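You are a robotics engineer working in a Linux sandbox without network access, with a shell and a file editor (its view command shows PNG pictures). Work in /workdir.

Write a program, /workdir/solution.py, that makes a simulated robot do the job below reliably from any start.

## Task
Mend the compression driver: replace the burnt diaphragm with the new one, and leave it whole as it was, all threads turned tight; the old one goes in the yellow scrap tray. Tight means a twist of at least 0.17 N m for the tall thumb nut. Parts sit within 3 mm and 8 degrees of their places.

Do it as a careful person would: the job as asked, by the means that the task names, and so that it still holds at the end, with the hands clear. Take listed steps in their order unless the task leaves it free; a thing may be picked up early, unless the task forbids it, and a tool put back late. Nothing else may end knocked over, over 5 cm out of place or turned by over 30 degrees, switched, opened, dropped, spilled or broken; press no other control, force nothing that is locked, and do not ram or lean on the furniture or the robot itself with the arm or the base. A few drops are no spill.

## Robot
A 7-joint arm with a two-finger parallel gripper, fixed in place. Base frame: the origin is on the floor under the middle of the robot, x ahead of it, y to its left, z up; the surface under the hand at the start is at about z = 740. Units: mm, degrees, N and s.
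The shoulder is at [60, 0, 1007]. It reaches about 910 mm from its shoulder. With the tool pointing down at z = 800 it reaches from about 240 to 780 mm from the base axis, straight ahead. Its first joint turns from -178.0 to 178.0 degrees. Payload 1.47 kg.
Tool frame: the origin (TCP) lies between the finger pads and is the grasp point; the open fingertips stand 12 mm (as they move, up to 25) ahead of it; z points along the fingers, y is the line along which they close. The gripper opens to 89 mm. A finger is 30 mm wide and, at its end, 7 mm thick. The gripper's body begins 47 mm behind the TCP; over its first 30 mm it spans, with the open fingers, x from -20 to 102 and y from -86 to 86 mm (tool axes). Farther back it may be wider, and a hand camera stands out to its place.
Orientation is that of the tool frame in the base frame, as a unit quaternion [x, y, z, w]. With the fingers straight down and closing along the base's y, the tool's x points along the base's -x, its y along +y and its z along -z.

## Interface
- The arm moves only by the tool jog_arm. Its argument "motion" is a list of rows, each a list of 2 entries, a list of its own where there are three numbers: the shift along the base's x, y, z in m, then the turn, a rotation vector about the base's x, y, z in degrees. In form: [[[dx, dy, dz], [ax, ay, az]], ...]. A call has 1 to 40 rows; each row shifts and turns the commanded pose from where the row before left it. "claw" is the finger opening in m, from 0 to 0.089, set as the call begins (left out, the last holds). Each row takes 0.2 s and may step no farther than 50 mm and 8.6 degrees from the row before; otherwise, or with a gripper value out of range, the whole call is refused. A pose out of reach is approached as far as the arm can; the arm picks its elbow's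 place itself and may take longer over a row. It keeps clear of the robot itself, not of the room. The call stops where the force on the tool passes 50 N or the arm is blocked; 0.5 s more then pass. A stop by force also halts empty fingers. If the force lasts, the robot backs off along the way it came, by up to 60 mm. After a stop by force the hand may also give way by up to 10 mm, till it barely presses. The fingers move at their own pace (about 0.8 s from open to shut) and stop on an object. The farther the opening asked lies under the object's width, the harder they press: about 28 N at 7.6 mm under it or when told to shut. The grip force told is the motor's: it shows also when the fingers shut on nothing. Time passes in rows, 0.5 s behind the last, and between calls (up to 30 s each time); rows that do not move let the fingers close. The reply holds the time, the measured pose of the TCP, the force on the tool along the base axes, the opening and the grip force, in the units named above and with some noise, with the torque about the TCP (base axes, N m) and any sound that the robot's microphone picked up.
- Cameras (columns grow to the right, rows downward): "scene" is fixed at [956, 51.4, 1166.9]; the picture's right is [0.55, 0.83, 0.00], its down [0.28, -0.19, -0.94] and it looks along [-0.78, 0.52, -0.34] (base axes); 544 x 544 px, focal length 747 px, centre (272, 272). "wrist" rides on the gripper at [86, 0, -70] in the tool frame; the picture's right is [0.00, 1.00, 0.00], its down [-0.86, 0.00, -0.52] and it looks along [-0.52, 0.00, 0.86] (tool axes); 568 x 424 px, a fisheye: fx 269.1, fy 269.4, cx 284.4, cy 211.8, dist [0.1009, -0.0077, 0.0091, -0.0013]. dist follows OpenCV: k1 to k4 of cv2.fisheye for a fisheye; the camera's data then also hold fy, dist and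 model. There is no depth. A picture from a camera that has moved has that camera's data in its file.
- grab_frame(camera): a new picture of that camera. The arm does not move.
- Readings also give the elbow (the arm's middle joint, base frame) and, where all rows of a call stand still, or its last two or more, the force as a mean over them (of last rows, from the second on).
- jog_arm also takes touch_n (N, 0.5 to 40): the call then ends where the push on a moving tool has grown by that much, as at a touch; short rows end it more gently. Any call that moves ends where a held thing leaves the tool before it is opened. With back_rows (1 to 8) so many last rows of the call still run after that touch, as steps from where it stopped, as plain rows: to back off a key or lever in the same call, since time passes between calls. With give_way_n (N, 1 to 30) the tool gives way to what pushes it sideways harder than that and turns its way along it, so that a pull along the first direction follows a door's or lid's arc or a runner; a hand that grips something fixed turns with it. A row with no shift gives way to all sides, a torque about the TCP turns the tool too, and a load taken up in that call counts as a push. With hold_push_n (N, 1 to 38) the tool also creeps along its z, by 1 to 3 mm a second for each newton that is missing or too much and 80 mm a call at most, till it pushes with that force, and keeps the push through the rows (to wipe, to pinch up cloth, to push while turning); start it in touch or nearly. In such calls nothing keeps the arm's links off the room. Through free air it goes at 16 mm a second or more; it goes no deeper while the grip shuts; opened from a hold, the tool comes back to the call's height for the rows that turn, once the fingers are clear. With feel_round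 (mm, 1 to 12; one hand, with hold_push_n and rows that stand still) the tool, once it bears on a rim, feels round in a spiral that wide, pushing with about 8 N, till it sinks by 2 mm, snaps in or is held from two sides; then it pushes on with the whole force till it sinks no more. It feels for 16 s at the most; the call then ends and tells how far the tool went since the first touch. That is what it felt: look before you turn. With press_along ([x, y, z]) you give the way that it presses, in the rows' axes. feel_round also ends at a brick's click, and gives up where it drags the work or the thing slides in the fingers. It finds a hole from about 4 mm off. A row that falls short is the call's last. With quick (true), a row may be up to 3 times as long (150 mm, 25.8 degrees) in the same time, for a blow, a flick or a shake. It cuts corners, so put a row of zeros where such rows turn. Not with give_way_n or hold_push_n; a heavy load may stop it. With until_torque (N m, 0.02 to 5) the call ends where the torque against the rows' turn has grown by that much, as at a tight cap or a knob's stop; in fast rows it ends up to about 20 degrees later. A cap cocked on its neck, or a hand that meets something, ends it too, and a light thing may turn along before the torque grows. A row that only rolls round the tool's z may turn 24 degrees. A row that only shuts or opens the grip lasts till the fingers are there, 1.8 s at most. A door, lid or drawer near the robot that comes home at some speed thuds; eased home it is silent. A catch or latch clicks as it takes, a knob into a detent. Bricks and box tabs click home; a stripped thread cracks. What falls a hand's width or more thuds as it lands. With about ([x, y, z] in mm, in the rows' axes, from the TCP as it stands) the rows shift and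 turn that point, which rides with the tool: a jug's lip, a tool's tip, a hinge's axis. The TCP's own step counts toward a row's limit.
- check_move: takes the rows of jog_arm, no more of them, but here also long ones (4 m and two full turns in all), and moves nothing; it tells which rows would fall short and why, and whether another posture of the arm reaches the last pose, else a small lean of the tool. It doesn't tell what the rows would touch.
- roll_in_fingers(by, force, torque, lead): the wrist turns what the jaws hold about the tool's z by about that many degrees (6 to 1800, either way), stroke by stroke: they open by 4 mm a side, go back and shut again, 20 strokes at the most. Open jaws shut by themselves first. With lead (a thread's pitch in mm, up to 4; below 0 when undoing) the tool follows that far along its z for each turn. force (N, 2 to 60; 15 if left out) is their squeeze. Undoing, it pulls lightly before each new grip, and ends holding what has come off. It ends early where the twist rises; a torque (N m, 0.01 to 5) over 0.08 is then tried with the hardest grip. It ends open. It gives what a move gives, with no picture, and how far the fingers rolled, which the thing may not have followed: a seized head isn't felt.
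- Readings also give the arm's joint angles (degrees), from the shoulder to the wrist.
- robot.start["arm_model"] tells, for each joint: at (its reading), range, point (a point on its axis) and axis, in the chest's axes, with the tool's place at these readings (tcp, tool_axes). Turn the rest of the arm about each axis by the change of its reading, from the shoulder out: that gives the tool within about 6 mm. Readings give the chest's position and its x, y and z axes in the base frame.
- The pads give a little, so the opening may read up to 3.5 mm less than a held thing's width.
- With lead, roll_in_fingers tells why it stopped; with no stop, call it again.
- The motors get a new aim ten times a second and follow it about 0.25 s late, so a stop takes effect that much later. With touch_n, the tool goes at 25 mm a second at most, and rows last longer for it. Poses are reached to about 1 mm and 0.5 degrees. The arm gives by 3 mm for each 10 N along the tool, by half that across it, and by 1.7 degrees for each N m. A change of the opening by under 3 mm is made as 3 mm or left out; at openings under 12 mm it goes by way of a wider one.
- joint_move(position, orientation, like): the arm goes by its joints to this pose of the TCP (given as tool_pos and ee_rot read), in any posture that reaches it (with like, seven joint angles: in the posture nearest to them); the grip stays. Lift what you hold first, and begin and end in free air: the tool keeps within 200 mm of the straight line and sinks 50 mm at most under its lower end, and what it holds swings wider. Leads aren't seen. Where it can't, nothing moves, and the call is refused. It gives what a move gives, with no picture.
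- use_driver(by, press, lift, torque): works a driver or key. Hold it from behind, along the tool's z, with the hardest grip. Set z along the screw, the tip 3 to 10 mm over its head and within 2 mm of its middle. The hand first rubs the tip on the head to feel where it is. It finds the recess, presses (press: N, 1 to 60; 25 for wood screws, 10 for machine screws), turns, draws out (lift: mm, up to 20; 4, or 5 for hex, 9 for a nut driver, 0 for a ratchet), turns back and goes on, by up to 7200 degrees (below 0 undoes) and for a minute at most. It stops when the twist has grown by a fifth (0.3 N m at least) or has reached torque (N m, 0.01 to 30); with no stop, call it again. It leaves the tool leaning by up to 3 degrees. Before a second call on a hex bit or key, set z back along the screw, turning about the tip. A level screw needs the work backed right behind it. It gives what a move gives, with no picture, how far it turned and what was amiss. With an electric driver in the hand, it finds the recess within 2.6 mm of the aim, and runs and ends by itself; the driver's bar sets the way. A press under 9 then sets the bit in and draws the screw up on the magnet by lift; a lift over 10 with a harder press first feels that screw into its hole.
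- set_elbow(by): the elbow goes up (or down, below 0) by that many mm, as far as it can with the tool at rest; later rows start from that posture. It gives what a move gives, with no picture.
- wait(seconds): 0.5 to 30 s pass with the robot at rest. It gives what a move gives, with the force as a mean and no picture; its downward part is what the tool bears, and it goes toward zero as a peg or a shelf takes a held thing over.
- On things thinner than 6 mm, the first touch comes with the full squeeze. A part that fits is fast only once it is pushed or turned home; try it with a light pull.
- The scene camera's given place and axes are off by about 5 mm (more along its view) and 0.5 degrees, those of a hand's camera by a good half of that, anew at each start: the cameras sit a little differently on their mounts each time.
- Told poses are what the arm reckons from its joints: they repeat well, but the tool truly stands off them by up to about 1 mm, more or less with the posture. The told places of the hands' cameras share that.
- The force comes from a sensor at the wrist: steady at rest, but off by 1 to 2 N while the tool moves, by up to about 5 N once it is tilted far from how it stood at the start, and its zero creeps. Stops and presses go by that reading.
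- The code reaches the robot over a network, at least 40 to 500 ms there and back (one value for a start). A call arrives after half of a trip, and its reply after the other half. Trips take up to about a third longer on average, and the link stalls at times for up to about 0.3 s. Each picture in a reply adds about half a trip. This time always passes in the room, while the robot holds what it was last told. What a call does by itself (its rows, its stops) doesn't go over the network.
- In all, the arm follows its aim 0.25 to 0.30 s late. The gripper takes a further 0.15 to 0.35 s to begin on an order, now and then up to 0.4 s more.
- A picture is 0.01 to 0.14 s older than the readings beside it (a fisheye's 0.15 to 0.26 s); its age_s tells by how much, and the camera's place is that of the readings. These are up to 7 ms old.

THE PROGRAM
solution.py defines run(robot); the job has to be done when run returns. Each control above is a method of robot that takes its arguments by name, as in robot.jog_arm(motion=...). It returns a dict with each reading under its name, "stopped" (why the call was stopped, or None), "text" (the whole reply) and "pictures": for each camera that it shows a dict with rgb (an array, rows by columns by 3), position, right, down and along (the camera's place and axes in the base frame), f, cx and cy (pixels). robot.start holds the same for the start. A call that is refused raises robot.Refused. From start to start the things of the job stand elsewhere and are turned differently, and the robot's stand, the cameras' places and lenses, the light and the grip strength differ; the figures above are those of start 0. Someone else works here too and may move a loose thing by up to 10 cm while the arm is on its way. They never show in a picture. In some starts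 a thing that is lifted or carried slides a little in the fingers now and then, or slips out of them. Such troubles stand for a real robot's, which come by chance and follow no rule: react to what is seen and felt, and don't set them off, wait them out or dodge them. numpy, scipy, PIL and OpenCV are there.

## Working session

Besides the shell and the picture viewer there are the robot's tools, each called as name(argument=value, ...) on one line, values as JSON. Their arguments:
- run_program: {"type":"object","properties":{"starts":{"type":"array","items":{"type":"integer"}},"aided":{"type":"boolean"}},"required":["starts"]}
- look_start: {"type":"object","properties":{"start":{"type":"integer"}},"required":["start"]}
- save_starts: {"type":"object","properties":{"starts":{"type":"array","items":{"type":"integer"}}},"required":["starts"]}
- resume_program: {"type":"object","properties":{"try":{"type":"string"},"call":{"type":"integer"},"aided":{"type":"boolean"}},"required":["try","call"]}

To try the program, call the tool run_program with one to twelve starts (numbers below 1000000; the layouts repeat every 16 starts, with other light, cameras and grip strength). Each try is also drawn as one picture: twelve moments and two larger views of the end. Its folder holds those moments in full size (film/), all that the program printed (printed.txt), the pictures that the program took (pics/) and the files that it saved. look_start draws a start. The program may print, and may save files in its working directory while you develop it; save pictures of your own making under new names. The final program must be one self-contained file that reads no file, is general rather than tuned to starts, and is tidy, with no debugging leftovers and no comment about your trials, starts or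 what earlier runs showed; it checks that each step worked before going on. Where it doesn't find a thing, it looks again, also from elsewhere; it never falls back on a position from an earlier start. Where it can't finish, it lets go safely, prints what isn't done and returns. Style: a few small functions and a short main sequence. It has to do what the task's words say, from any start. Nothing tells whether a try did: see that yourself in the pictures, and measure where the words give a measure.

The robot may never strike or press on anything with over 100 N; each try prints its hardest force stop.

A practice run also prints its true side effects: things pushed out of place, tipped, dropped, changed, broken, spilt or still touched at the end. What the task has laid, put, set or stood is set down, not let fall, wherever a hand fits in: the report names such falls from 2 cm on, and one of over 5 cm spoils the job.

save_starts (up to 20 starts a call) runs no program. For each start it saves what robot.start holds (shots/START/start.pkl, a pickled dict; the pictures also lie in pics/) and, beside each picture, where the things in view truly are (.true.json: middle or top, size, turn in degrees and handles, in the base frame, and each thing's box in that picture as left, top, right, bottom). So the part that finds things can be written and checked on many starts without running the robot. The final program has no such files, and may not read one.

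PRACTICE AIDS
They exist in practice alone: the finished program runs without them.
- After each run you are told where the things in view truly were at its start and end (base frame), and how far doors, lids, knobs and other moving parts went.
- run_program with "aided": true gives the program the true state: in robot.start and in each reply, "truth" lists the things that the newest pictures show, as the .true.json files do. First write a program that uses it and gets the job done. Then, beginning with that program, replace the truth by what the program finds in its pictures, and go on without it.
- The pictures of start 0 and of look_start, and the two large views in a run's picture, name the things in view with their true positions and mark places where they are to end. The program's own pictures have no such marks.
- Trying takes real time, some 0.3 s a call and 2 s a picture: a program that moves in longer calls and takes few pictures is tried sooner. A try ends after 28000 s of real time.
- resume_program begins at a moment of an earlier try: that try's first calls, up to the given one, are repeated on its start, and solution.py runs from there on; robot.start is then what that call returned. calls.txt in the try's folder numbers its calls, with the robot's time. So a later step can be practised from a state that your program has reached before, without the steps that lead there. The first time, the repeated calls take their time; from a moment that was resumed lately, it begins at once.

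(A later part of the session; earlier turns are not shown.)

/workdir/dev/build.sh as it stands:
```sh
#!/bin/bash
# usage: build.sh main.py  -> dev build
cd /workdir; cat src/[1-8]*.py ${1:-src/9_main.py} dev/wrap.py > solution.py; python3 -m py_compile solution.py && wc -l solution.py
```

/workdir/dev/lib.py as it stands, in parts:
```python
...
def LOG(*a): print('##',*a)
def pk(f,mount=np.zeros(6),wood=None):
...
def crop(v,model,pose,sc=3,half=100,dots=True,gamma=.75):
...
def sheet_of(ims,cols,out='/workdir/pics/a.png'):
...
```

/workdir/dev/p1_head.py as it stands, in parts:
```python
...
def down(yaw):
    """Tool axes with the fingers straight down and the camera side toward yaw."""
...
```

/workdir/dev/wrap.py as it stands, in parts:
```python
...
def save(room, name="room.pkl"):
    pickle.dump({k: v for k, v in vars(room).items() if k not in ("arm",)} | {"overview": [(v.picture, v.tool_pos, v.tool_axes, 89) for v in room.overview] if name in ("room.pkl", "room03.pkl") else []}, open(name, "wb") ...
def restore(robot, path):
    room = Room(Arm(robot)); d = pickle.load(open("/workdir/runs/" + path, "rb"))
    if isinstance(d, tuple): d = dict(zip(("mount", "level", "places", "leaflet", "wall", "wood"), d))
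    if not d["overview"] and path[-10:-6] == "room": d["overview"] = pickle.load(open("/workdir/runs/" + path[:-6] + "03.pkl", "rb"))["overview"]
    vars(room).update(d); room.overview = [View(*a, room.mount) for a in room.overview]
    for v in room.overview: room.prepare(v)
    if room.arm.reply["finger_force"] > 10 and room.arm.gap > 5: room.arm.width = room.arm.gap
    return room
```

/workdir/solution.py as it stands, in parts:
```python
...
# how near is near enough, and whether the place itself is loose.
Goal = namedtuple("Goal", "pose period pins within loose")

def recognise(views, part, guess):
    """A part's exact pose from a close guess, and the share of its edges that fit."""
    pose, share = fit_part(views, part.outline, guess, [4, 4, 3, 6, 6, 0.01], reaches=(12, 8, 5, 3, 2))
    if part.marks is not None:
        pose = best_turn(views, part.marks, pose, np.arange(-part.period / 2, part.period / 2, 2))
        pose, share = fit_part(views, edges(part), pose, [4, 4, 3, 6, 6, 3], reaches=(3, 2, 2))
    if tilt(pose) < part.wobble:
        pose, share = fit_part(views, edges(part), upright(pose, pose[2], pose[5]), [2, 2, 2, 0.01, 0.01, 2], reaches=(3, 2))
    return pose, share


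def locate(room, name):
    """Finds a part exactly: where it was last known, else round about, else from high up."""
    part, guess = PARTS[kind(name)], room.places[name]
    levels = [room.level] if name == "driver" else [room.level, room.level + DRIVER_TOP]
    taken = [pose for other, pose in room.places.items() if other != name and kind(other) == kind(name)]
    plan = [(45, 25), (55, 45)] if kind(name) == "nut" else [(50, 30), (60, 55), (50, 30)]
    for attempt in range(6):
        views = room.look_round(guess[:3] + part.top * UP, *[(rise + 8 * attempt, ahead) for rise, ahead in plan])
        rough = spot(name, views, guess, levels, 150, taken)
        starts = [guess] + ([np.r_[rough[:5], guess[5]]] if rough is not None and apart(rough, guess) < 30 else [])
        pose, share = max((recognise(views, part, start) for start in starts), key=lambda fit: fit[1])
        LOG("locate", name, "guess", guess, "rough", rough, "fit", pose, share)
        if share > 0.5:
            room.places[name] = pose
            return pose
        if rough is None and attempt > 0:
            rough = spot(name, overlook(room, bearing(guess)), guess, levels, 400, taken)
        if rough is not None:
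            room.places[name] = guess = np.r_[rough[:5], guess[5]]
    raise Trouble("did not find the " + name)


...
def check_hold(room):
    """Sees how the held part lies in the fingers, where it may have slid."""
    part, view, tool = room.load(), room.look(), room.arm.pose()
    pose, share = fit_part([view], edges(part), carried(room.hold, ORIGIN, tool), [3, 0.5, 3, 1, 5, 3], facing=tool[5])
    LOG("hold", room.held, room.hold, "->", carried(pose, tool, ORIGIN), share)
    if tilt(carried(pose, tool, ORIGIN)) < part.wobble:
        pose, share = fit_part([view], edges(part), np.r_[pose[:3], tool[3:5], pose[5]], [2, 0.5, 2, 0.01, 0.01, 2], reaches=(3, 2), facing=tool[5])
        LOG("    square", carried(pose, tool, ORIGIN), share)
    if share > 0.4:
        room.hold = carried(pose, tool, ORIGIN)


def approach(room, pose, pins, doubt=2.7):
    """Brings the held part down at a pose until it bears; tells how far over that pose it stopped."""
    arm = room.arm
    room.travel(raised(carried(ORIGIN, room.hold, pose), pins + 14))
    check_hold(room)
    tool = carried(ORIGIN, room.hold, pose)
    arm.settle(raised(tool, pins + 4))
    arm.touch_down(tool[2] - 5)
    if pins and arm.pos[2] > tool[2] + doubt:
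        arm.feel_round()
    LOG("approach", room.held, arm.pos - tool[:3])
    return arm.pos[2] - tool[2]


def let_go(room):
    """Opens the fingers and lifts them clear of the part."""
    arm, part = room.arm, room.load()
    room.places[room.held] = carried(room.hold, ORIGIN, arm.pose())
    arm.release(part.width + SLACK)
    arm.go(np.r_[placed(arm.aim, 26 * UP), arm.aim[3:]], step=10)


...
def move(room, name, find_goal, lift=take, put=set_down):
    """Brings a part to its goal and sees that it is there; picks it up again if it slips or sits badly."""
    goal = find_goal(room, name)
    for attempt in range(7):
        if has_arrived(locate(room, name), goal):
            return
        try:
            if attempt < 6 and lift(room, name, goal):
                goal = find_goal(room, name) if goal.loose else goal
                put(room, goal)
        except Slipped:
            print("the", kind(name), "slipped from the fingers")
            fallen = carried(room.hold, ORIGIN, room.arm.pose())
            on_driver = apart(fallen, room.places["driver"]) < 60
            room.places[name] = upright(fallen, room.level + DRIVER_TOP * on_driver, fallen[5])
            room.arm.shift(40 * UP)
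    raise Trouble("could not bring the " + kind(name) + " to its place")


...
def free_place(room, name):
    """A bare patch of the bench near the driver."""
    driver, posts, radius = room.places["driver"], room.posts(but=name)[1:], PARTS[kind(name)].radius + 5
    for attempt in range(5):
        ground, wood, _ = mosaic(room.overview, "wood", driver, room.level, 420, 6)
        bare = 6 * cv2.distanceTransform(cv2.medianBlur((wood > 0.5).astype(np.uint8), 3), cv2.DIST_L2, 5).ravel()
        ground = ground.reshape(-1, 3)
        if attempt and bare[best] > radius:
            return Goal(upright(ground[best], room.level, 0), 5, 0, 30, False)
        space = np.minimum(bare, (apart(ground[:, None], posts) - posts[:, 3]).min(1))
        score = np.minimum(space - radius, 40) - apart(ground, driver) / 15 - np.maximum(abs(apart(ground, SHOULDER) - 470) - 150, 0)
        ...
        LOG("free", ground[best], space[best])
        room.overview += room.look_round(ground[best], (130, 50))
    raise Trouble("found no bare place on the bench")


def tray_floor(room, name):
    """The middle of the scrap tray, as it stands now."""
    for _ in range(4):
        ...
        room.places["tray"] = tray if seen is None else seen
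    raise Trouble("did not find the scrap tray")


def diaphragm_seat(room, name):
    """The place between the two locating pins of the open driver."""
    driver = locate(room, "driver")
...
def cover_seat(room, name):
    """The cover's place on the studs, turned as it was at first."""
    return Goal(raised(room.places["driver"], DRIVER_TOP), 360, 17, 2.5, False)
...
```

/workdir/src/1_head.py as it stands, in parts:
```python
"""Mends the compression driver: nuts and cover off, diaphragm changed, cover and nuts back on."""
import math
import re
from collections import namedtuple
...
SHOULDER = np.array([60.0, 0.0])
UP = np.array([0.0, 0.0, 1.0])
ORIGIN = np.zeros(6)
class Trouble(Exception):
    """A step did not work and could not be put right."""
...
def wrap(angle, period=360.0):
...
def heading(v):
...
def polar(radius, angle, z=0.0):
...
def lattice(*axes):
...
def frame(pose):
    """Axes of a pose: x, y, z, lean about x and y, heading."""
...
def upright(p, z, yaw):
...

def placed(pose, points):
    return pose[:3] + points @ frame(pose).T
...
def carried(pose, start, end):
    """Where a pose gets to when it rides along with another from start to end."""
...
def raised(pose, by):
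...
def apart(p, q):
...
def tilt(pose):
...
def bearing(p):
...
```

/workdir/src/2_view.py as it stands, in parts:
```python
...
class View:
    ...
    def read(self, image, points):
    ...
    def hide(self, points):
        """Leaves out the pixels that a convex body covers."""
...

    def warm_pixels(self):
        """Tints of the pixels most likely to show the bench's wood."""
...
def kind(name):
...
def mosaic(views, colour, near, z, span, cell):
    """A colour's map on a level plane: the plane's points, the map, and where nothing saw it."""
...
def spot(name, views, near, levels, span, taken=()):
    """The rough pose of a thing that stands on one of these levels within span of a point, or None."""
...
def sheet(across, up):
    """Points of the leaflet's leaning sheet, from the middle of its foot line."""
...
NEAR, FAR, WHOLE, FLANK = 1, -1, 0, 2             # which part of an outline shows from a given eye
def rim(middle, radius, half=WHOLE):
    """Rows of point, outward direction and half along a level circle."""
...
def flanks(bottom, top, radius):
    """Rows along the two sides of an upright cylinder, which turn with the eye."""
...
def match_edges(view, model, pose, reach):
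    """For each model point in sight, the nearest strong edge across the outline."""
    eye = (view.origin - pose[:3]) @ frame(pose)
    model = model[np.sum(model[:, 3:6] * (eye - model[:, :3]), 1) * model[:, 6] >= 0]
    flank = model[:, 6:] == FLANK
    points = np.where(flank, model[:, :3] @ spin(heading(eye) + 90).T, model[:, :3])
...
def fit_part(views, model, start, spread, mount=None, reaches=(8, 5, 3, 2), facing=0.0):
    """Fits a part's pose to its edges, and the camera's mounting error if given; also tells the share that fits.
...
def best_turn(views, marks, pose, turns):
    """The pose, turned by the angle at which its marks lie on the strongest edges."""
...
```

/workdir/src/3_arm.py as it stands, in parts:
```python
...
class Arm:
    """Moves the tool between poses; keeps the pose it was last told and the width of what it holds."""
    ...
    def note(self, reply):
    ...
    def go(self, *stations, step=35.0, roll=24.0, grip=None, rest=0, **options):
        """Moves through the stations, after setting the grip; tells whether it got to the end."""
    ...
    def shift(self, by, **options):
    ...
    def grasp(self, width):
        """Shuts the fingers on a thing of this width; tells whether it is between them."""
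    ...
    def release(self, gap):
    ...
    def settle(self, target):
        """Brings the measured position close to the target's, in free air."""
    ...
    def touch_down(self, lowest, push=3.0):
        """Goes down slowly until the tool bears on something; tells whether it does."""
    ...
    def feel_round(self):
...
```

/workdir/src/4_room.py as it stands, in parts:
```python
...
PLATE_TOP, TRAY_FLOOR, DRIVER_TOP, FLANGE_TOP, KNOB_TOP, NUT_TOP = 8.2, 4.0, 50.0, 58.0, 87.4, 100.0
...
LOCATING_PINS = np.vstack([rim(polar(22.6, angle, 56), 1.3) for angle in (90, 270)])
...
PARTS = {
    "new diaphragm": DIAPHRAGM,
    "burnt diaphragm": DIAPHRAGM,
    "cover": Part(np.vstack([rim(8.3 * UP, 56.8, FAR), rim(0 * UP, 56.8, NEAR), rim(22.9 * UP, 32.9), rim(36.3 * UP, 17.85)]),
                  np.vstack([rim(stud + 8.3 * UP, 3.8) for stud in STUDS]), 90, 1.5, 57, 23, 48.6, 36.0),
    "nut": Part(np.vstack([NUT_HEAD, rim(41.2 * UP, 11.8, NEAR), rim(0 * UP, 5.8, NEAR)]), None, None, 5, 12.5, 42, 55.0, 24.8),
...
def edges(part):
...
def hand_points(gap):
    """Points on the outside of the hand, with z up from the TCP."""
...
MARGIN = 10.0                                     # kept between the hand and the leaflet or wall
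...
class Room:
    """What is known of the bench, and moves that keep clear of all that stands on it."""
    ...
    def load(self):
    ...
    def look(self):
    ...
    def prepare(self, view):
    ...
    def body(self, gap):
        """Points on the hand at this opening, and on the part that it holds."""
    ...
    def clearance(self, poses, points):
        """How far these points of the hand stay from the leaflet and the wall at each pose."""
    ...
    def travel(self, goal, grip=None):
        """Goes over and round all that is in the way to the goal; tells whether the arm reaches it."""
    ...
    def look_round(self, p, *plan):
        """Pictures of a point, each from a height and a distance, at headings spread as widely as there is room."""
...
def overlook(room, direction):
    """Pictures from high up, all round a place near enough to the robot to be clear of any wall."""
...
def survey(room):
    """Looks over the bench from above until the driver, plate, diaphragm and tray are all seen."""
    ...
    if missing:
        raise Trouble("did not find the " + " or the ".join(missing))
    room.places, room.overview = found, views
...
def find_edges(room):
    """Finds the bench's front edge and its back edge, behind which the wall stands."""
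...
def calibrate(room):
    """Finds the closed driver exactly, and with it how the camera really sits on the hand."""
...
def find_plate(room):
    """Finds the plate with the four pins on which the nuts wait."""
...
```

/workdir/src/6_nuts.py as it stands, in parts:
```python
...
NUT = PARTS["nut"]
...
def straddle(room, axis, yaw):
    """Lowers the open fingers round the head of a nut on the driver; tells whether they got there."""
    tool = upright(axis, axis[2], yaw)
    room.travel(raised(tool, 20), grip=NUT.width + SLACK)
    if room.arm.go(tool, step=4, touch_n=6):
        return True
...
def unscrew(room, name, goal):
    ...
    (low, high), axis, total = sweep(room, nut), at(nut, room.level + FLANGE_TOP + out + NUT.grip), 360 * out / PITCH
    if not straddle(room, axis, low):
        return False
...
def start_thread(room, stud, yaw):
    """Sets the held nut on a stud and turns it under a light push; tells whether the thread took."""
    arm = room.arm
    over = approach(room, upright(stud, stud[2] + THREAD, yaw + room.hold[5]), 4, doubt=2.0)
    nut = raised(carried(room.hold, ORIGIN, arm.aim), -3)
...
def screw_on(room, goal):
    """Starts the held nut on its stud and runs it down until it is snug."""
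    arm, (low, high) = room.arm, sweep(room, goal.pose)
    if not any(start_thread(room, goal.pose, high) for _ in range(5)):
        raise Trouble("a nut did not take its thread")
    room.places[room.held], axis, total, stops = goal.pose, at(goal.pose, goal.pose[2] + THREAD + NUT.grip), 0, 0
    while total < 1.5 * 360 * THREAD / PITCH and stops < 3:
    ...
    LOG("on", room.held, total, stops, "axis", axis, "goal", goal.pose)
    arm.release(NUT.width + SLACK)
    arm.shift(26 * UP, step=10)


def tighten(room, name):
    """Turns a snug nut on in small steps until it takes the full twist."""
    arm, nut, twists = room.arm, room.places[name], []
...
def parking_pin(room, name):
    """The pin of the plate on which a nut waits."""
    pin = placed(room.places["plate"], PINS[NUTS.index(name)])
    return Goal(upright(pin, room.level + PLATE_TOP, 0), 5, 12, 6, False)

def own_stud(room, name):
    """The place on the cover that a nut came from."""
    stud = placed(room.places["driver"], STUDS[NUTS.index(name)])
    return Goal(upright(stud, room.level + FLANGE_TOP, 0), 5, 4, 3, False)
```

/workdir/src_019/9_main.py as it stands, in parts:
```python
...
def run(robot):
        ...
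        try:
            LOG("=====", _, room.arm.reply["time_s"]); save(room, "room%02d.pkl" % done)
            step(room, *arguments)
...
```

View /workdir/pics/a.png

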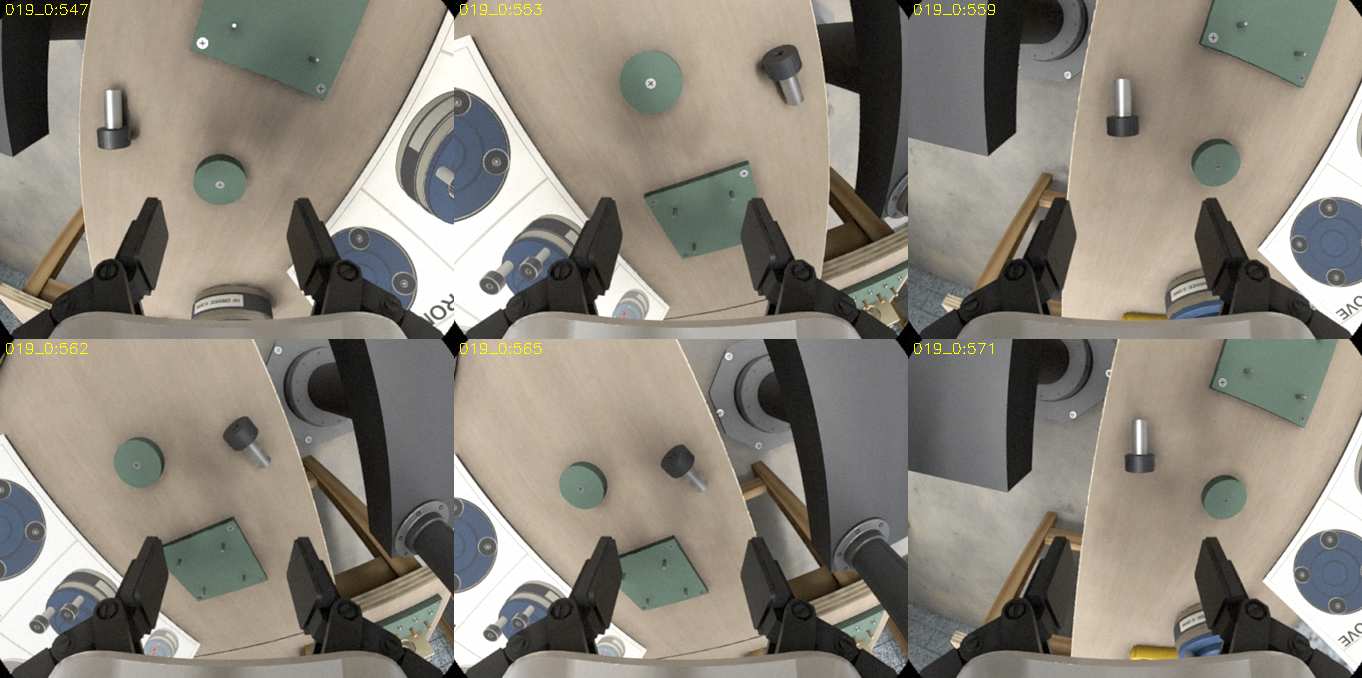

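```bash
cd /workdir && cat > src/5_parts.py <<'EOF'


# ---------------------------------------------------------------- finding loose parts

HEAD = 35.8 * UP                  # the middle of a nut's head
FALLEN_NUT = np.vstack([rim(41.6 * UP, 12.3, NEAR), rim(29.8 * UP, 12.3, NEAR), rim(0 * UP, 5.8, NEAR), flanks(31, 41, 12.3), flanks(2, 22, 5.8)])


def recognise(views, part, guess):
    """A part's exact pose from a close guess, and the share of its edges that fit."""
    pose, share = fit_part(views, part.outline, guess, [4, 4, 3, 6, 6, 0.01], reaches=(12, 8, 5, 3, 2))
    if part.marks is not None:
        pose = best_turn(views, part.marks, pose, np.arange(-part.period / 2, part.period / 2, 2))
        pose, share = fit_part(views, edges(part), pose, [4, 4, 3, 6, 6, 3], reaches=(3, 2, 2))
    if tilt(pose) < part.wobble:
        pose, share = fit_part(views, edges(part), upright(pose, pose[2], pose[5]), [2, 2, 2, 0.01, 0.01, 2], reaches=(3, 2))
    return pose, share


def lying(head, way):
    """The pose of a nut on its side, with its head at a point and facing a given way."""
    pose = leaning(ORIGIN, 78, way, 0)
    return np.r_[head - placed(pose, HEAD), pose[3:]]


def recognise_fallen(views, head):
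    """The pose of a nut that lies with its head near a point, and the share of its edges that fit."""
    starts = [lying(head, way) for way in range(0, 360, 20)]
    shank = lattice([-3, 0, 3], [-3, 0, 3], [3, 9, 15, 21])
    starts.sort(key=lambda pose: sum(view.read(view.maps["wood"], placed(pose, shank)).sum() for view in views))
    fits = [fit_part(views, FALLEN_NUT, start, [5, 5, 6, 12, 12, 0.01], reaches=(12, 8, 5, 3, 2)) for start in starts[:8]]
    return max(fits, key=lambda fit: fit[1])


def examine(views, name, guess, rough):
    """The best fit of a part that is near a guess or a rough pose, and the share of its edges that fit."""
    part = PARTS[kind(name)]
    near = rough is not None and apart(rough, centre(name, guess)) < 30
    fits = [recognise(views, part, start) for start in ([guess] if tilt(guess) < 45 else []) + ([np.r_[rough[:5], guess[5]]] if near else [])]
    if kind(name) == "nut" and near and all(share < 0.6 for _, share in fits):
        fits.append(recognise_fallen(views, rough[:3] + 34 * UP))
    return max(fits, key=lambda fit: fit[1], default=(guess, 0))


def centre(name, pose):
    return placed(pose, HEAD if kind(name) == "nut" else PARTS[kind(name)].top * UP)


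def locate(room, name):
    """Finds a part exactly: where it was last known, else round about, else from high up."""
    guess, levels = room.places[name], room.level + np.array({"driver": [0], "nut": [-22, 4, 32, 58]}.get(kind(name), [0, DRIVER_TOP]))
    taken = [centre(other, pose) for other, pose in room.places.items() if other != name and kind(other) == kind(name)]
    plan, doubts = [(45, 25), (55, 45)] if kind(name) == "nut" else [(50, 30), (60, 55), (50, 30)], 0
    for attempt in range(10):
        views = room.look_round(centre(name, guess), *[(rise + 10 * (attempt % 3), ahead) for rise, ahead in plan])
        rough = spot(name, views, guess, levels, 150, taken)
        pose, share = examine(views, name, guess, rough)
        LOG("locate", name, "guess", guess[:3], "rough", rough if rough is None else rough[:3], "fit", pose, share)
        if share > 0.5:
            room.places[name] = pose
            return pose
        plan = [(50, 30), (60, 55), (50, 30)]
        doubts = doubts + 1 if rough is not None and apart(rough, centre(name, guess)) < 30 else 0
        if doubts == 3:
            taken.append(rough)
        if rough is None or doubts == 3:
            rough = spot(name, views + overlook(room, bearing(guess)), guess, levels, 400, taken)
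        if rough is not None:
            room.places[name] = guess = upright(rough, max(rough[2], room.level), guess[5])
    raise Trouble("did not find the " + kind(name))


# ---------------------------------------------------------------- moving loose parts

SLACK = 11.0                      # how much wider than a part the fingers open

# A place for a part: the turn after which it fits again, the height of the pins it goes over, and how near is near enough.
Goal = namedtuple("Goal", "pose period pins within")


def roominess(room, name, tools):
    """How much room, up to 1, the hand has at each of these poses round a part; easy headings count a little more."""
    width = PARTS[kind(name)].width
    points = np.vstack([hand_points(width), hand_points(width + SLACK)])
    wrist = apart(np.array([placed(tool, 250 * UP) for tool in tools]), SHOULDER)
    twist = abs(tools[:, 5] - bearing(tools[0]))
    limits = [room.clearance(tools, points) / (2.5 * MARGIN), room.space(tools, points, 0.3, but=name) / 8,
              (wrist - 170) / 40, (760 - wrist) / 40, (165 - twist - tilt(tools[0]) / 2) / 15]
    return np.minimum(np.min(limits, 0), 1) - (twist + abs(tools[:, 5] - room.arm.aim[5])) / 3000


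def grips(name, pose):
    """The tool poses that hold a part from above."""
    return np.array([np.r_[placed(pose, PARTS[kind(name)].grip * UP), pose[3:5], yaw] for yaw in bearing(pose) + np.arange(-150, 151, 5.0)])


def placings(hold, goal):
    """The tool poses that put a part, held so, at its goal."""
    tools = np.array([carried(ORIGIN, hold, goal.pose + [0, 0, 0, 0, 0, angle]) for angle in range(0, 360, goal.period)])
    tools[:, 5] = bearing(goal.pose) + wrap(tools[:, 5] - bearing(goal.pose))
    return tools


def grab(room, name, tools, score):
    """Grips a part from the best tool pose that the hand gets to, and lifts it; tells whether it is held."""
    arm, part = room.arm, PARTS[kind(name)]
    for _ in range(3):
        tool = tools[score.argmax()]
        LOG("grab", name, tool, score.max())
        above = np.r_[placed(tool, 24 * UP), tool[3:]]
        if room.travel(above, grip=part.width + SLACK):
            arm.settle(above)
            if arm.go(tool + arm.aim - above, step=3, touch_n=4):
                break
            arm.go(above)
        score = score - (abs(wrap(tools[:, 5] - tool[5], 180)) < 25) - (score == score.max())
    else:
        return False
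    if not arm.grasp(part.width):
        arm.release(part.width + SLACK)
        arm.go(above)
        return False
    room.held, room.hold = name, carried(room.places.pop(name), arm.pose(), ORIGIN)
    arm.shift(20 * UP, step=3)
    return True


def take(room, name, goal):
    """Picks up a part so that the hand has room both here and at the goal; tells whether it is held."""
    pose = room.places[name]
    tools, later = grips(name, pose), grips(name, goal.pose)
    fits = abs(wrap(pose[5] + later[:, 5] - tools[:, 5, None] - goal.pose[5], goal.period)) < 2.6
    free, free_later = roominess(room, name, tools), np.where(fits, roominess(room, name, later), -9).max(1)
    return grab(room, name, tools, np.minimum(free, free_later) + 0.2 * (free + free_later))


def check_hold(room):
    """Sees how the held part lies in the fingers, where it may have slid."""
    part, view, tool = room.load(), room.look(), room.arm.pose()
    model = FALLEN_NUT if tilt(room.hold) > 20 and kind(room.held) == "nut" else edges(part)
    pose, share = fit_part([view], model, carried(room.hold, ORIGIN, tool), [3, 0.5, 3, 1, 5, 3], facing=tool[5])
    LOG("hold", room.held, room.hold, "->", carried(pose, tool, ORIGIN), share)
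    if tilt(carried(pose, tool, ORIGIN)) < part.wobble:
        pose, share = fit_part([view], model, np.r_[pose[:3], tool[3:5], pose[5]], [2, 0.5, 2, 0.01, 0.01, 2], reaches=(3, 2), facing=tool[5])
        LOG("    square", carried(pose, tool, ORIGIN), share)
    if share > 0.4:
        room.hold = carried(pose, tool, ORIGIN)


def approach(room, pose, pins, doubt=2.7):
    """Brings the held part down at a pose until it bears; tells how far over that pose it stopped."""
    arm = room.arm
    if not room.travel(raised(carried(ORIGIN, room.hold, pose), pins + 14)):
        return math.inf
    check_hold(room)
    tool = carried(ORIGIN, room.hold, pose)
    arm.settle(raised(tool, pins + 4))
    arm.touch_down(tool[2] - 6)
    if pins and arm.pos[2] > tool[2] + doubt:
        arm.feel_round()
    LOG("approach", room.held, arm.pos - tool[:3])
    return arm.pos[2] - tool[2]


def let_go(room):
    """Opens the fingers and lifts them clear of the part."""
    arm, part = room.arm, room.load()
    room.places[room.held] = carried(room.hold, ORIGIN, arm.pose())
    arm.release(part.width + SLACK)
    arm.go(np.r_[placed(arm.aim, 26 * UP), arm.aim[3:]], step=10)


def set_down(room, goal):
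    """Sets the held part down at its goal, turned so that the hand has most room; tells whether it got there."""
    tools = placings(room.hold, goal)
    pose = carried(room.hold, ORIGIN, tools[roominess(room, room.held, tools).argmax()])
    for _ in range(2):
        if approach(room, pose, goal.pins) < 3.5:
            let_go(room)
            return True
        room.arm.shift((goal.pins + 5) * UP, step=3)
    return False


def has_arrived(pose, goal):
    return (apart(pose, goal.pose) < goal.within and abs(pose[2] - goal.pose[2]) < 2.5 and tilt(pose) < 4
            and abs(wrap(pose[5] - goal.pose[5], goal.period)) < 5)


def move(room, name, find_goal, lift=take, put=set_down):
    """Brings a part to its goal and sees that it is there; picks it up again if it slips or sits badly."""
    goal = find_goal(room, name)
    for attempt in range(12):
        pose = locate(room, name)
        if has_arrived(pose, goal):
            return
        try:
            if kind(name) == "nut" and tilt(pose) > 30:
                stand_up(room, name)
            elif lift(room, name, goal):
                for _ in range(3):
                    if put(room, goal):
                        break
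                    goal = find_goal(room, name)
            if room.load() and not set_down(room, free_place(room, name)):
                break
        except Slipped:
            print("the", kind(name), "slipped from the fingers")
            fallen = carried(room.hold, ORIGIN, room.arm.pose())
            on_driver = apart(fallen, room.places["driver"]) < 60
            room.places[name] = upright(fallen, room.level + DRIVER_TOP * on_driver, fallen[5])
            room.arm.shift(40 * UP)
    raise Trouble("could not bring the " + kind(name) + " to its place")


# ---------------------------------------------------------------- where the parts go

def free_place(room, name):
    """A bare patch of the bench near the driver."""
    driver, posts = room.places["driver"], room.posts(but=name)[1:]
    for attempt in range(5):
        ground, wood, _ = mosaic(room.overview, "wood", driver, room.level, 420, 6)
        bare = 6 * cv2.distanceTransform(cv2.medianBlur((wood > 0.5).astype(np.uint8), 3), cv2.DIST_L2, 5).ravel()
        ground = ground.reshape(-1, 3)
        if attempt and bare[best] > PARTS[kind(name)].radius + 5:
            return Goal(upright(ground[best], room.level, 0), 5, 0, 30)
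        space = np.minimum(bare, (apart(ground[:, None], posts) - posts[:, 3]).min(1))
        score = np.minimum(space, 100) - apart(ground, driver) / 15 - np.maximum(abs(apart(ground, SHOULDER) - 470) - 150, 0)
        best = next(k for k in np.argsort(-score) if room.clearance([upright(ground[k], room.level + 45, bearing(ground[k]) + 90)], hand_points(60)) > 20)
        LOG("free", ground[best], space[best])
        room.overview += room.look_round(ground[best], (100, 60))
    raise Trouble("found no bare place on the bench")


def tray_floor(room, name):
    """The middle of the scrap tray, as it stands now."""
    for _ in range(4):
        tray = room.places["tray"]
        seen = spot("tray", room.look_round(tray[:3], (130, 70), (130, 70)), tray, [room.level], 150)
        LOG("tray", seen)
        if seen is not None and apart(seen, tray) < 30:
            room.places["tray"] = seen
            return Goal(upright(seen, room.level + TRAY_FLOOR, 0), 5, 0, 22)
        if seen is None:
            seen = spot("tray", overlook(room, bearing(tray)), tray, [room.level], 400)
        room.places["tray"] = tray if seen is None else seen
    raise Trouble("did not find the scrap tray")


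def diaphragm_seat(room, name):
    """The place between the two locating pins of the open driver."""
    driver = locate(room, "driver")
    room.places["driver"] = driver = upright(driver, room.level, driver[5])
    views = room.look_round(driver[:3] + DRIVER_TOP * UP, (50, 35), (50, 45))
    seat = raised(best_turn(views, LOCATING_PINS, driver, [0, 90]), DRIVER_TOP)
    LOG("seat", seat)
    return Goal(seat, 180, 6, 2.2)


def cover_seat(room, name):
    """The cover's place on the studs, turned as it was at first."""
    return Goal(raised(room.places["driver"], DRIVER_TOP), 360, 17, 2.5)
EOF
cat > src/7_fallen.py <<'EOF'


# ---------------------------------------------------------------- a fallen nut

def side_grips(nut, leans):
    """The tool poses that hold a lying nut by its head, with the hand leaning over that end."""
    head, way = placed(nut, HEAD), heading(frame(nut)[:, 2])
    return np.array([leaning(placed(leaning(head, lean, way, way), np.array([-6, 0, 20])), lean, way, bearing(head) + wrap(yaw - bearing(head)))
                     for lean in leans for yaw in (way, way + 180)])


def lay_aside(room, name):
    """Moves a lying nut to where the hand can lean over it."""
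    arm, place = room.arm, free_place(room, name).pose[:3] + 12 * UP
    nuts = [lying(place, way) for way in range(0, 360, 30)]
    nut = max(nuts, key=lambda nut: roominess(room, name, side_grips(nut, [40])).max() + roominess(room, name, side_grips(nut, [0])).min())
    tools = side_grips(room.places[name], [0])
    score = roominess(room, name, tools)
    if grab(room, name, tools, score):
        tool = min(side_grips(nut, [0]), key=lambda tool: abs(wrap(heading(frame(carried(room.hold, ORIGIN, tool))[:, 2]) - heading(frame(nut)[:, 2]))))
        room.travel(raised(tool, 25))
        arm.touch_down(tool[2] - 4)
        let_go(room)


def stand_up(room, name):
    """Stands a lying nut on its pin: the hand leans one way to grip it and the other way to set it down."""
    nut, pin = room.places[name], parking_pin(room, name)
    tools = side_grips(nut, [40, 32, 48])
    later = [roominess(room, name, placings(carried(nut, tool, ORIGIN), pin._replace(period=15))).max() for tool in tools]
    score = np.minimum(roominess(room, name, tools), later) - 0.02 * np.arange(len(tools))
    LOG("stand_up", nut, roominess(room, name, tools), np.array(later))
    if score.max() < 0.3 or not grab(room, name, tools, score):
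        lay_aside(room, name)
    elif not any(set_down(room, pin) for _ in range(2)):
        raise Trouble("could not stand a fallen nut on its pin")
EOF
python3 - <<'EOF'
def sub(p, a, b):
    s=open(p).read(); assert s.count(a)==1, (p, a, s.count(a)); open(p,'w').write(s.replace(a,b))
sub('/workdir/src/1_head.py','def placed(pose, points):','''def leaning(p, lean, way, yaw):
    """A pose whose top leans by an angle toward a heading."""
    return np.r_[p[:3], polar(lean, way + 90)[:2], yaw]


def placed(pose, points):''')
N='/workdir/src/6_nuts.py'
sub(N,'5, 12, 6, False)','5, 12, 6)'); sub(N,'5, 4, 3, False)','5, 4, 3)')
sub(N,'''runs it down until it is snug."""''','''runs it down until it is snug; tells whether the thread took."""''')
sub(N,'''    if not any(start_thread(room, goal.pose, high) for _ in range(5)):
        raise Trouble("a nut did not take its thread")
''','''    if not any(start_thread(room, goal.pose, high) for _ in range(2)):
        return False
''')
sub(N,'''    arm.release(NUT.width + SLACK)
    arm.shift(26 * UP, step=10)


def tighten''','''    arm.release(NUT.width + SLACK)
    arm.shift(26 * UP, step=10)
    return True


def tighten''')
sub(N,'''    room.travel(raised(tool, 20), grip=NUT.width + SLACK)
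    if room.arm.go(''','''    if room.travel(raised(tool, 20), grip=NUT.width + SLACK) and room.arm.go(''')
sub(N,'if not straddle(room, axis, low):','if not straddle(room, axis, (low + high) / 2):')
EOF
cat > dev/t12.py <<'EOF'
exec(open('/workdir/dev/lib.py').read())
d=pickle.load(open('/workdir/runs/019_start0/room14.pkl','rb')); ims=[]
levels=d['level']+np.array([-22,4,32,58])
for ns,g in (((547,550),[73,424]),((559,562),[99,352]),((565,568),[95,340]),((571,574),[100,338]),((559,562,565),[99,352])):
    V=[pk('/workdir/runs/019_start0/v%03d.pkl'%n,d['mount'],d['wood']) for n in ns]; t=time.process_time()
    guess=upright(g,740.1,0); rough=spot("nut 4",V,guess,levels,150); t1=time.process_time()
    pose,share=examine(V,"nut 4",upright(rough,740.1,0),rough); print(rough[:3],pose,share,'mid',placed(pose,21*UP),'tilt %.1f'%tilt(pose),'way %.1f'%heading(frame(pose)[:,2]),t1-t,time.process_time()-t1)
    for v in V[:2]:
        P=match_edges(v,FALLEN_NUT,pose,2)[0]; ims.append(crop(v,np.c_[P,np.zeros((len(P),4))],pose,2.2,60))
sheet_of(ims,5)
EOF
python3 dev/t12.py; grep picture runs/019_start0/log.txt | tail -1 | grep -o "('tall th', \[86[^)]*)"
```

```text
[116.  563.  744.1] [115.54 593.1  762.95  54.78  -0.01  -0.  ] 0.5487804878048781 mid [115.53 575.94 775.06] tilt 54.8 way -90.0 0.48002007 2.802606345
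[ 97.  342.5 718.1] [ 64.95 338.87 744.51  -7.4   72.43  -0.  ] 0.4068965517241379 mid [ 84.91 340.91 750.72] tilt 72.8 way 5.8 0.36896997399999965 2.7701842370000005
[ 97.5 341.  718.1] [ 65.66 337.24 745.18 -10.03  71.66  -0.  ] 0.4068965517241379 mid [ 85.48 340.01 751.54] tilt 72.4 way 8.0 0.3708058049999998 3.348987104
[ 96.5 342.  718.1] [ 64.83 338.61 743.22  -7.3   71.54  -0.  ] 0.4402730375426621 mid [ 84.69 340.64 749.74] tilt 71.9 way 5.8 0.3744848100000002 3.0334835459999994
[ 97.  341.  718.1] [ 65.01 338.85 744.64  -7.35  72.54  -0.  ] 0.42528735632183906 mid [ 84.98 340.88 750.81] tilt 72.9 way 5.8 0.4573837249999997 4.331668933000001
('tall th', [86.0, 338.0, 750.0], -79.0, 78)
```

View /workdir/pics/a.png

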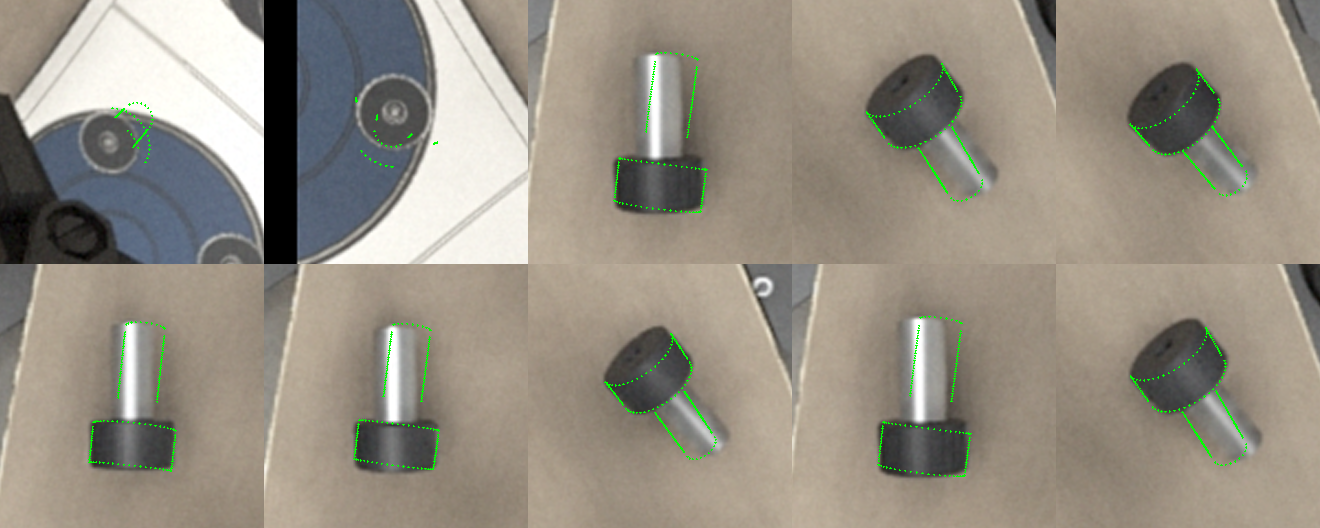

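```bash
cd /workdir && cat > dev/t13.py <<'EOF'
exec(open('/workdir/dev/lib.py').read())
d=pickle.load(open('/workdir/runs/019_start0/room14.pkl','rb')); ims=[]
V=[pk('/workdir/runs/019_start0/v%03d.pkl'%n,d['mount'],d['wood']) for n in (547,553,559,562,565)]
pose=np.array([65.5,338.5,745.5,0,78,0])
for v in V: ims.append(crop(v,FALLEN_NUT,pose,2.2,60,dots=False))
def matte(v):
    log=np.log(cv2.GaussianBlur(v.rgb,(0,0),0.7)+8); mean=log.mean(2,keepdims=True)
    return (np.exp(3*(log-mean)+np.minimum(mean,np.median(mean[v.free>0])-0.5))*1.0).astype(np.float32)
for v in V: v.rgb=np.clip(matte(v),0,255)
for v in V: ims.append(crop(v,FALLEN_NUT,pose,2.2,60,dots=False))
for r in (5.8,6.3,6.8,7.3):
    M=np.vstack([rim(41.6*UP,12.3,NEAR),rim(29.8*UP,12.3,NEAR),rim(0*UP,r,NEAR),flanks(31,41,12.3),flanks(2,22,r)])
    p,s=fit_part(V,M,pose,[5,5,6,12,12,.01]); print(r,p,s,placed(p,21*UP),tilt(p))
    if r==6.8:
      for v in V:
        P=match_edges(v,M,p,2)[0]; ims.append(crop(v,np.c_[P,np.zeros((len(P),4))],p,2.2,60))
sheet_of(ims,5)
EOF
python3 dev/t13.py
```

```text
5.8 [ 64.67 334.25 745.66 -17.33  74.85  -0.  ] 0.49313186813186816 [ 84.59 338.86 750.45] 76.83233160991426
6.3 [ 64.91 333.82 745.52 -18.25  74.3   -0.  ] 0.6163265306122448 [ 84.74 338.69 750.42] 76.51187866945895
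6.8 [ 65.25 333.14 744.85 -19.51  72.92  -0.  ] 0.5420054200542005 [ 84.88 338.39 750.11] 75.48171448807788
7.3 [ 64.92 332.37 746.1  -21.44  74.54   0.  ] 0.4825268817204301 [ 84.63 338.03 750.62] 77.55902581860408
```

View /workdir/pics/a.png

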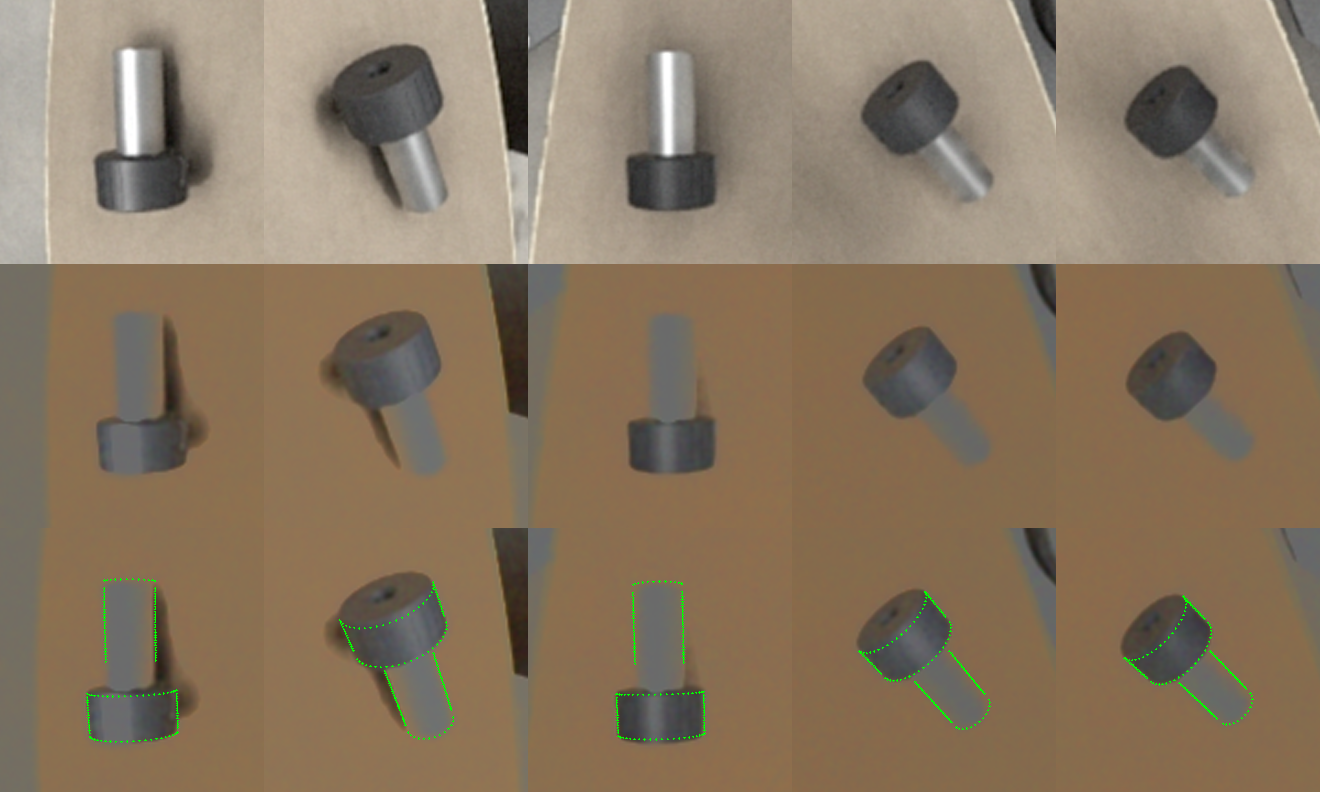

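```bash
cd /workdir && cat > dev/ed.py <<'EOF'
def sub(p, a, b):
    s=open(p).read(); assert s.count(a)==1, (p, a, s.count(a)); open(p,'w').write(s.replace(a,b))
def between(p, a, b, new):
    s=open(p).read(); i=s.index(a); j=s.index(b,i) if b else len(s); open(p,'w').write(s[:i]+new+s[j:])
H,V,A,R,P,N,F,M=['/workdir/src/'+n for n in ('1_head.py','2_view.py','3_arm.py','4_room.py','5_parts.py','6_nuts.py','7_fallen.py','9_main.py')]
EOF
python3 - <<'EOF'
exec(open('/workdir/dev/ed.py').read())
sub(H,'import math\n','import copy\nimport math\n')
sub(V,'''    def warm_pixels(self):''','''    def matte(self):
        """The same view with highlights flattened and colours deepened, for the outline of bright metal."""
        view, log = copy.copy(self), np.log(cv2.GaussianBlur(self.rgb, (0, 0), 0.7) + 8)
        light = log.mean(2, keepdims=True)
        view.rgb = np.exp(3 * (log - light) + np.minimum(light, np.median(light[self.free > 0]) - 0.5))
        return view

    def warm_pixels(self):''')
sub(V,'''    model = model[np.sum(model[:, 3:6] * (eye - model[:, :3]), 1) * model[:, 6] >= 0]
''','''    model = model[(np.sum(model[:, 3:6] * (eye - model[:, :3]), 1) * model[:, 6] >= 0) & ((model[:, 6] != FAR) | (model[:, 2] < eye[2]))]
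''')
sub(P,'''FALLEN_NUT = np.vstack([rim(41.6 * UP, 12.3, NEAR), rim(29.8 * UP, 12.3, NEAR), rim(0 * UP, 5.8, NEAR), flanks(31, 41, 12.3), flanks(2, 22, 5.8)])''',
'''FALLEN_NUT = np.vstack([rim(41.9 * UP, 12.3, FAR), rim(41.6 * UP, 12.3, NEAR), rim(29.8 * UP, 12.3, NEAR), rim(0 * UP, 6.3, NEAR),
                        flanks(31, 41, 12.3), flanks(2, 20, 6.3)])''')
sub(P,'''    starts = [lying(head, way) for way in range(0, 360, 20)]
''','''    views, starts = [view.matte() for view in views], [lying(head, way) for way in range(0, 360, 20)]
''')
sub(P,'''    model = FALLEN_NUT if tilt(room.hold) > 20 and kind(room.held) == "nut" else edges(part)
''','''    view, model = (view.matte(), FALLEN_NUT) if tilt(room.hold) > 20 and kind(room.held) == "nut" else (view, edges(part))
''')
sub('/workdir/dev/t12.py',"t=time.process_time()\n","t=time.process_time()\n    for v in V: v.hide(placed(d['leaflet'], sheet(*lattice(np.linspace(-214, 214, 9), np.linspace(0, 310, 7)).T)))\n")
sub('/workdir/dev/wrap.py','''    for v in room.overview: room.prepare(v)
''','''    for v in room.overview: room.prepare(v)
    if room.depth is None: find_edges(room)
''')
EOF
python3 dev/t12.py; grep -n "===== \|picture" runs/019_start0/log.txt | grep -B1 "=====" | cut -c1-50 | sed -n 1,12p; awk '/===== take off nut 3/{print prev} {if ($1 ~ /^[0-9]+$/) prev=$1}' runs/019_start0/log.txt; cat > dev/calls.sh <<'EOF'
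#!/bin/bash
awk '/=====/{printf "%d:%s(%s %s %s) ", n++, prev, $3,$5,$6} {if ($1 ~ /^[0-9]+$/) prev=$1}' /workdir/runs/$1/log.txt; echo
EOF
chmod +x dev/calls.sh; dev/calls.sh 019_start0; head -c 600 runs/019_start0/calls.txt
```

```text
[ 96.5 342.5 718.1] [ 64.36 333.94 746.47 -19.05  74.21  -0.  ] 0.6688311688311688 mid [ 84.15 339.02 751.33] tilt 76.6 way 14.4 0.555215115 2.667253325
[ 97.  342.5 718.1] [ 64.26 333.52 743.5  -18.54  74.03  -0.  ] 0.5718954248366013 mid [ 84.05 338.47 748.47] tilt 76.3 way 14.1 0.38711346000000013 3.0522820029999993
[ 97.5 341.  718.1] [ 64.88 333.72 746.19 -17.92  74.53  -0.  ] 0.4935064935064935 mid [ 84.75 338.49 751.03] tilt 76.7 way 13.5 0.4164682500000003 2.9867924850000005
[ 96.5 342.  718.1] [ 64.21 333.83 743.92 -17.87  74.19   0.  ] 0.6064516129032258 mid [ 84.05 338.61 748.89] tilt 76.3 way 13.5 0.383699717999999 2.813907766
[ 97.  341.  718.1] [ 64.43 333.9  744.58 -17.95  74.27  -0.  ] 0.5699152542372882 mid [ 84.27 338.7  749.51] tilt 76.4 way 13.6 0.4661094529999996 4.300221550000002
1:## ===== find the things 0.0
--
41:40 picture [('compres', [332.0, 519.0, 773.0], 
42:## ===== find the driver 50.5
--
54:52 picture [('compres', [332.0, 519.0, 773.0], 
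60:## ===== find the plate 80.6
--
69:64 picture [('compres', [332.0, 519.0, 773.0], 
71:## ===== take off nut 1 96.5
--
118:106 picture [('compres', [331.0, 519.0, 773.0]
106
0:(find things 0.0) 1:40(find driver 50.5) 2:55(find plate 80.6) 3:64(take nut 1) 4:106(take nut 3) 5:148(take nut 2) 6:191(take nut 4) 7:235(take the cover) 8:272(scrap burnt diaphragm) 9:318(put the new) 10:365(put cover back) 11:396(screw nut 1) 12:442(screw nut 3) 13:486(screw nut 2) 14:531(screw nut 4) 
1 1.5 s jog_arm
2 4.1 s jog_arm
3 5.0 s jog_arm
4 6.0 s jog_arm
5 6.1 s grab_frame
6 7.8 s jog_arm
7 8.9 s jog_arm
8 9.0 s grab_frame
9 11.0 s jog_arm
10 12.1 s jog_arm
11 12.2 s grab_frame
12 13.9 s jog_arm
13 15.0 s jog_arm
14 15.1 s grab_frame
15 23.6 s jog_arm
16 24.4 s jog_arm
17 25.5 s jog_arm
18 25.6 s grab_frame
19 27.1 s jog_arm
20 28.2 s jog_arm
21 28.3 s grab_frame
22 30.1 s jog_arm
23 31.1 s jog_arm
24 31.2 s grab_frame
25 32.8 s jog_arm
26 33.8 s jog_arm
27 34.0 s grab_frame
28 40.1 s jog_arm
29 41.0 s jog_arm
30 42.0 s jog_arm
31 42.1 s grab_frame
32 43.7 s jog_arm
33 44.7 s jog_
```

```bash
cd /workdir
cat > dev/e15.py <<'EOF'

def run(robot):
    room=Room(Arm(robot)); arm=room.arm
    survey(room); calibrate(room); find_plate(room); save(room,"room03.pkl")
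    rng=np.random.default_rng(int(abs(arm.pos[0]*100)))
    def dropper(share):
        done=[]
        def put(room,goal):
            if done: return set_down(room,goal)
            done.append(1)
            tools=placings(room.hold,own_stud(room,room.held)); tool=raised(tools[roominess(room,room.held,tools).argmax()],25)
            P=list(room.plan(arm.aim,tool,room.body(25))); k=min(int(share*len(P)),len(P)-1)
            arm.go(*P[:k+1]); arm.width=None; LOG("DROP",share,arm.pos)
            rows=np.diff(np.array(P[k:k+4]+[P[min(k+3,len(P)-1)]]),axis=0)
            arm.note(robot.jog_arm(motion=[[(r[:3]/1000).tolist(),[0,0,float(r[5])]] for r in rows],claw=0.045)); arm.aim=arm.aim+rows.sum(0)
            raise Slipped
        return put
    try:
        for name in ("nut 1","nut 2"): move(room,name,parking_pin,unscrew)
        for k in range(8):
            name=("nut 1","nut 2")[k%2]; LOG("===== drop",k,name,arm.reply["time_s"]); save(room,"room%02d.pkl"%(10+k))
            locate(room,name); take(room,name,own_stud(room,name))
            try: dropper([.4,.1,.6,.25,.8,.7,.9,1][k]+rng.uniform(-.05,.05))(room,None)
            except Slipped:
                fallen=carried(room.hold,ORIGIN,arm.pose()); room.places[name]=upright(fallen,room.level+DRIVER_TOP*(apart(fallen,room.places["driver"])<60),fallen[5]); arm.shift(40*UP)
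            move(room,name,parking_pin,unscrew); print("ok",k,end="; ")
    except Trouble as t: print(t)
EOF
sed -i 's/        if share > 0.5:\n            room.places/XX/' src/5_parts.py; python3 - <<'EOF'
exec(open('/workdir/dev/ed.py').read())
sub(P,'''        if share > 0.5:
            room.places[name] = pose''','''        if share > 0.45:
            room.places[name] = pose''')
EOF
dev/build.sh dev/e15.py
```

```text
1288 solution.py
```

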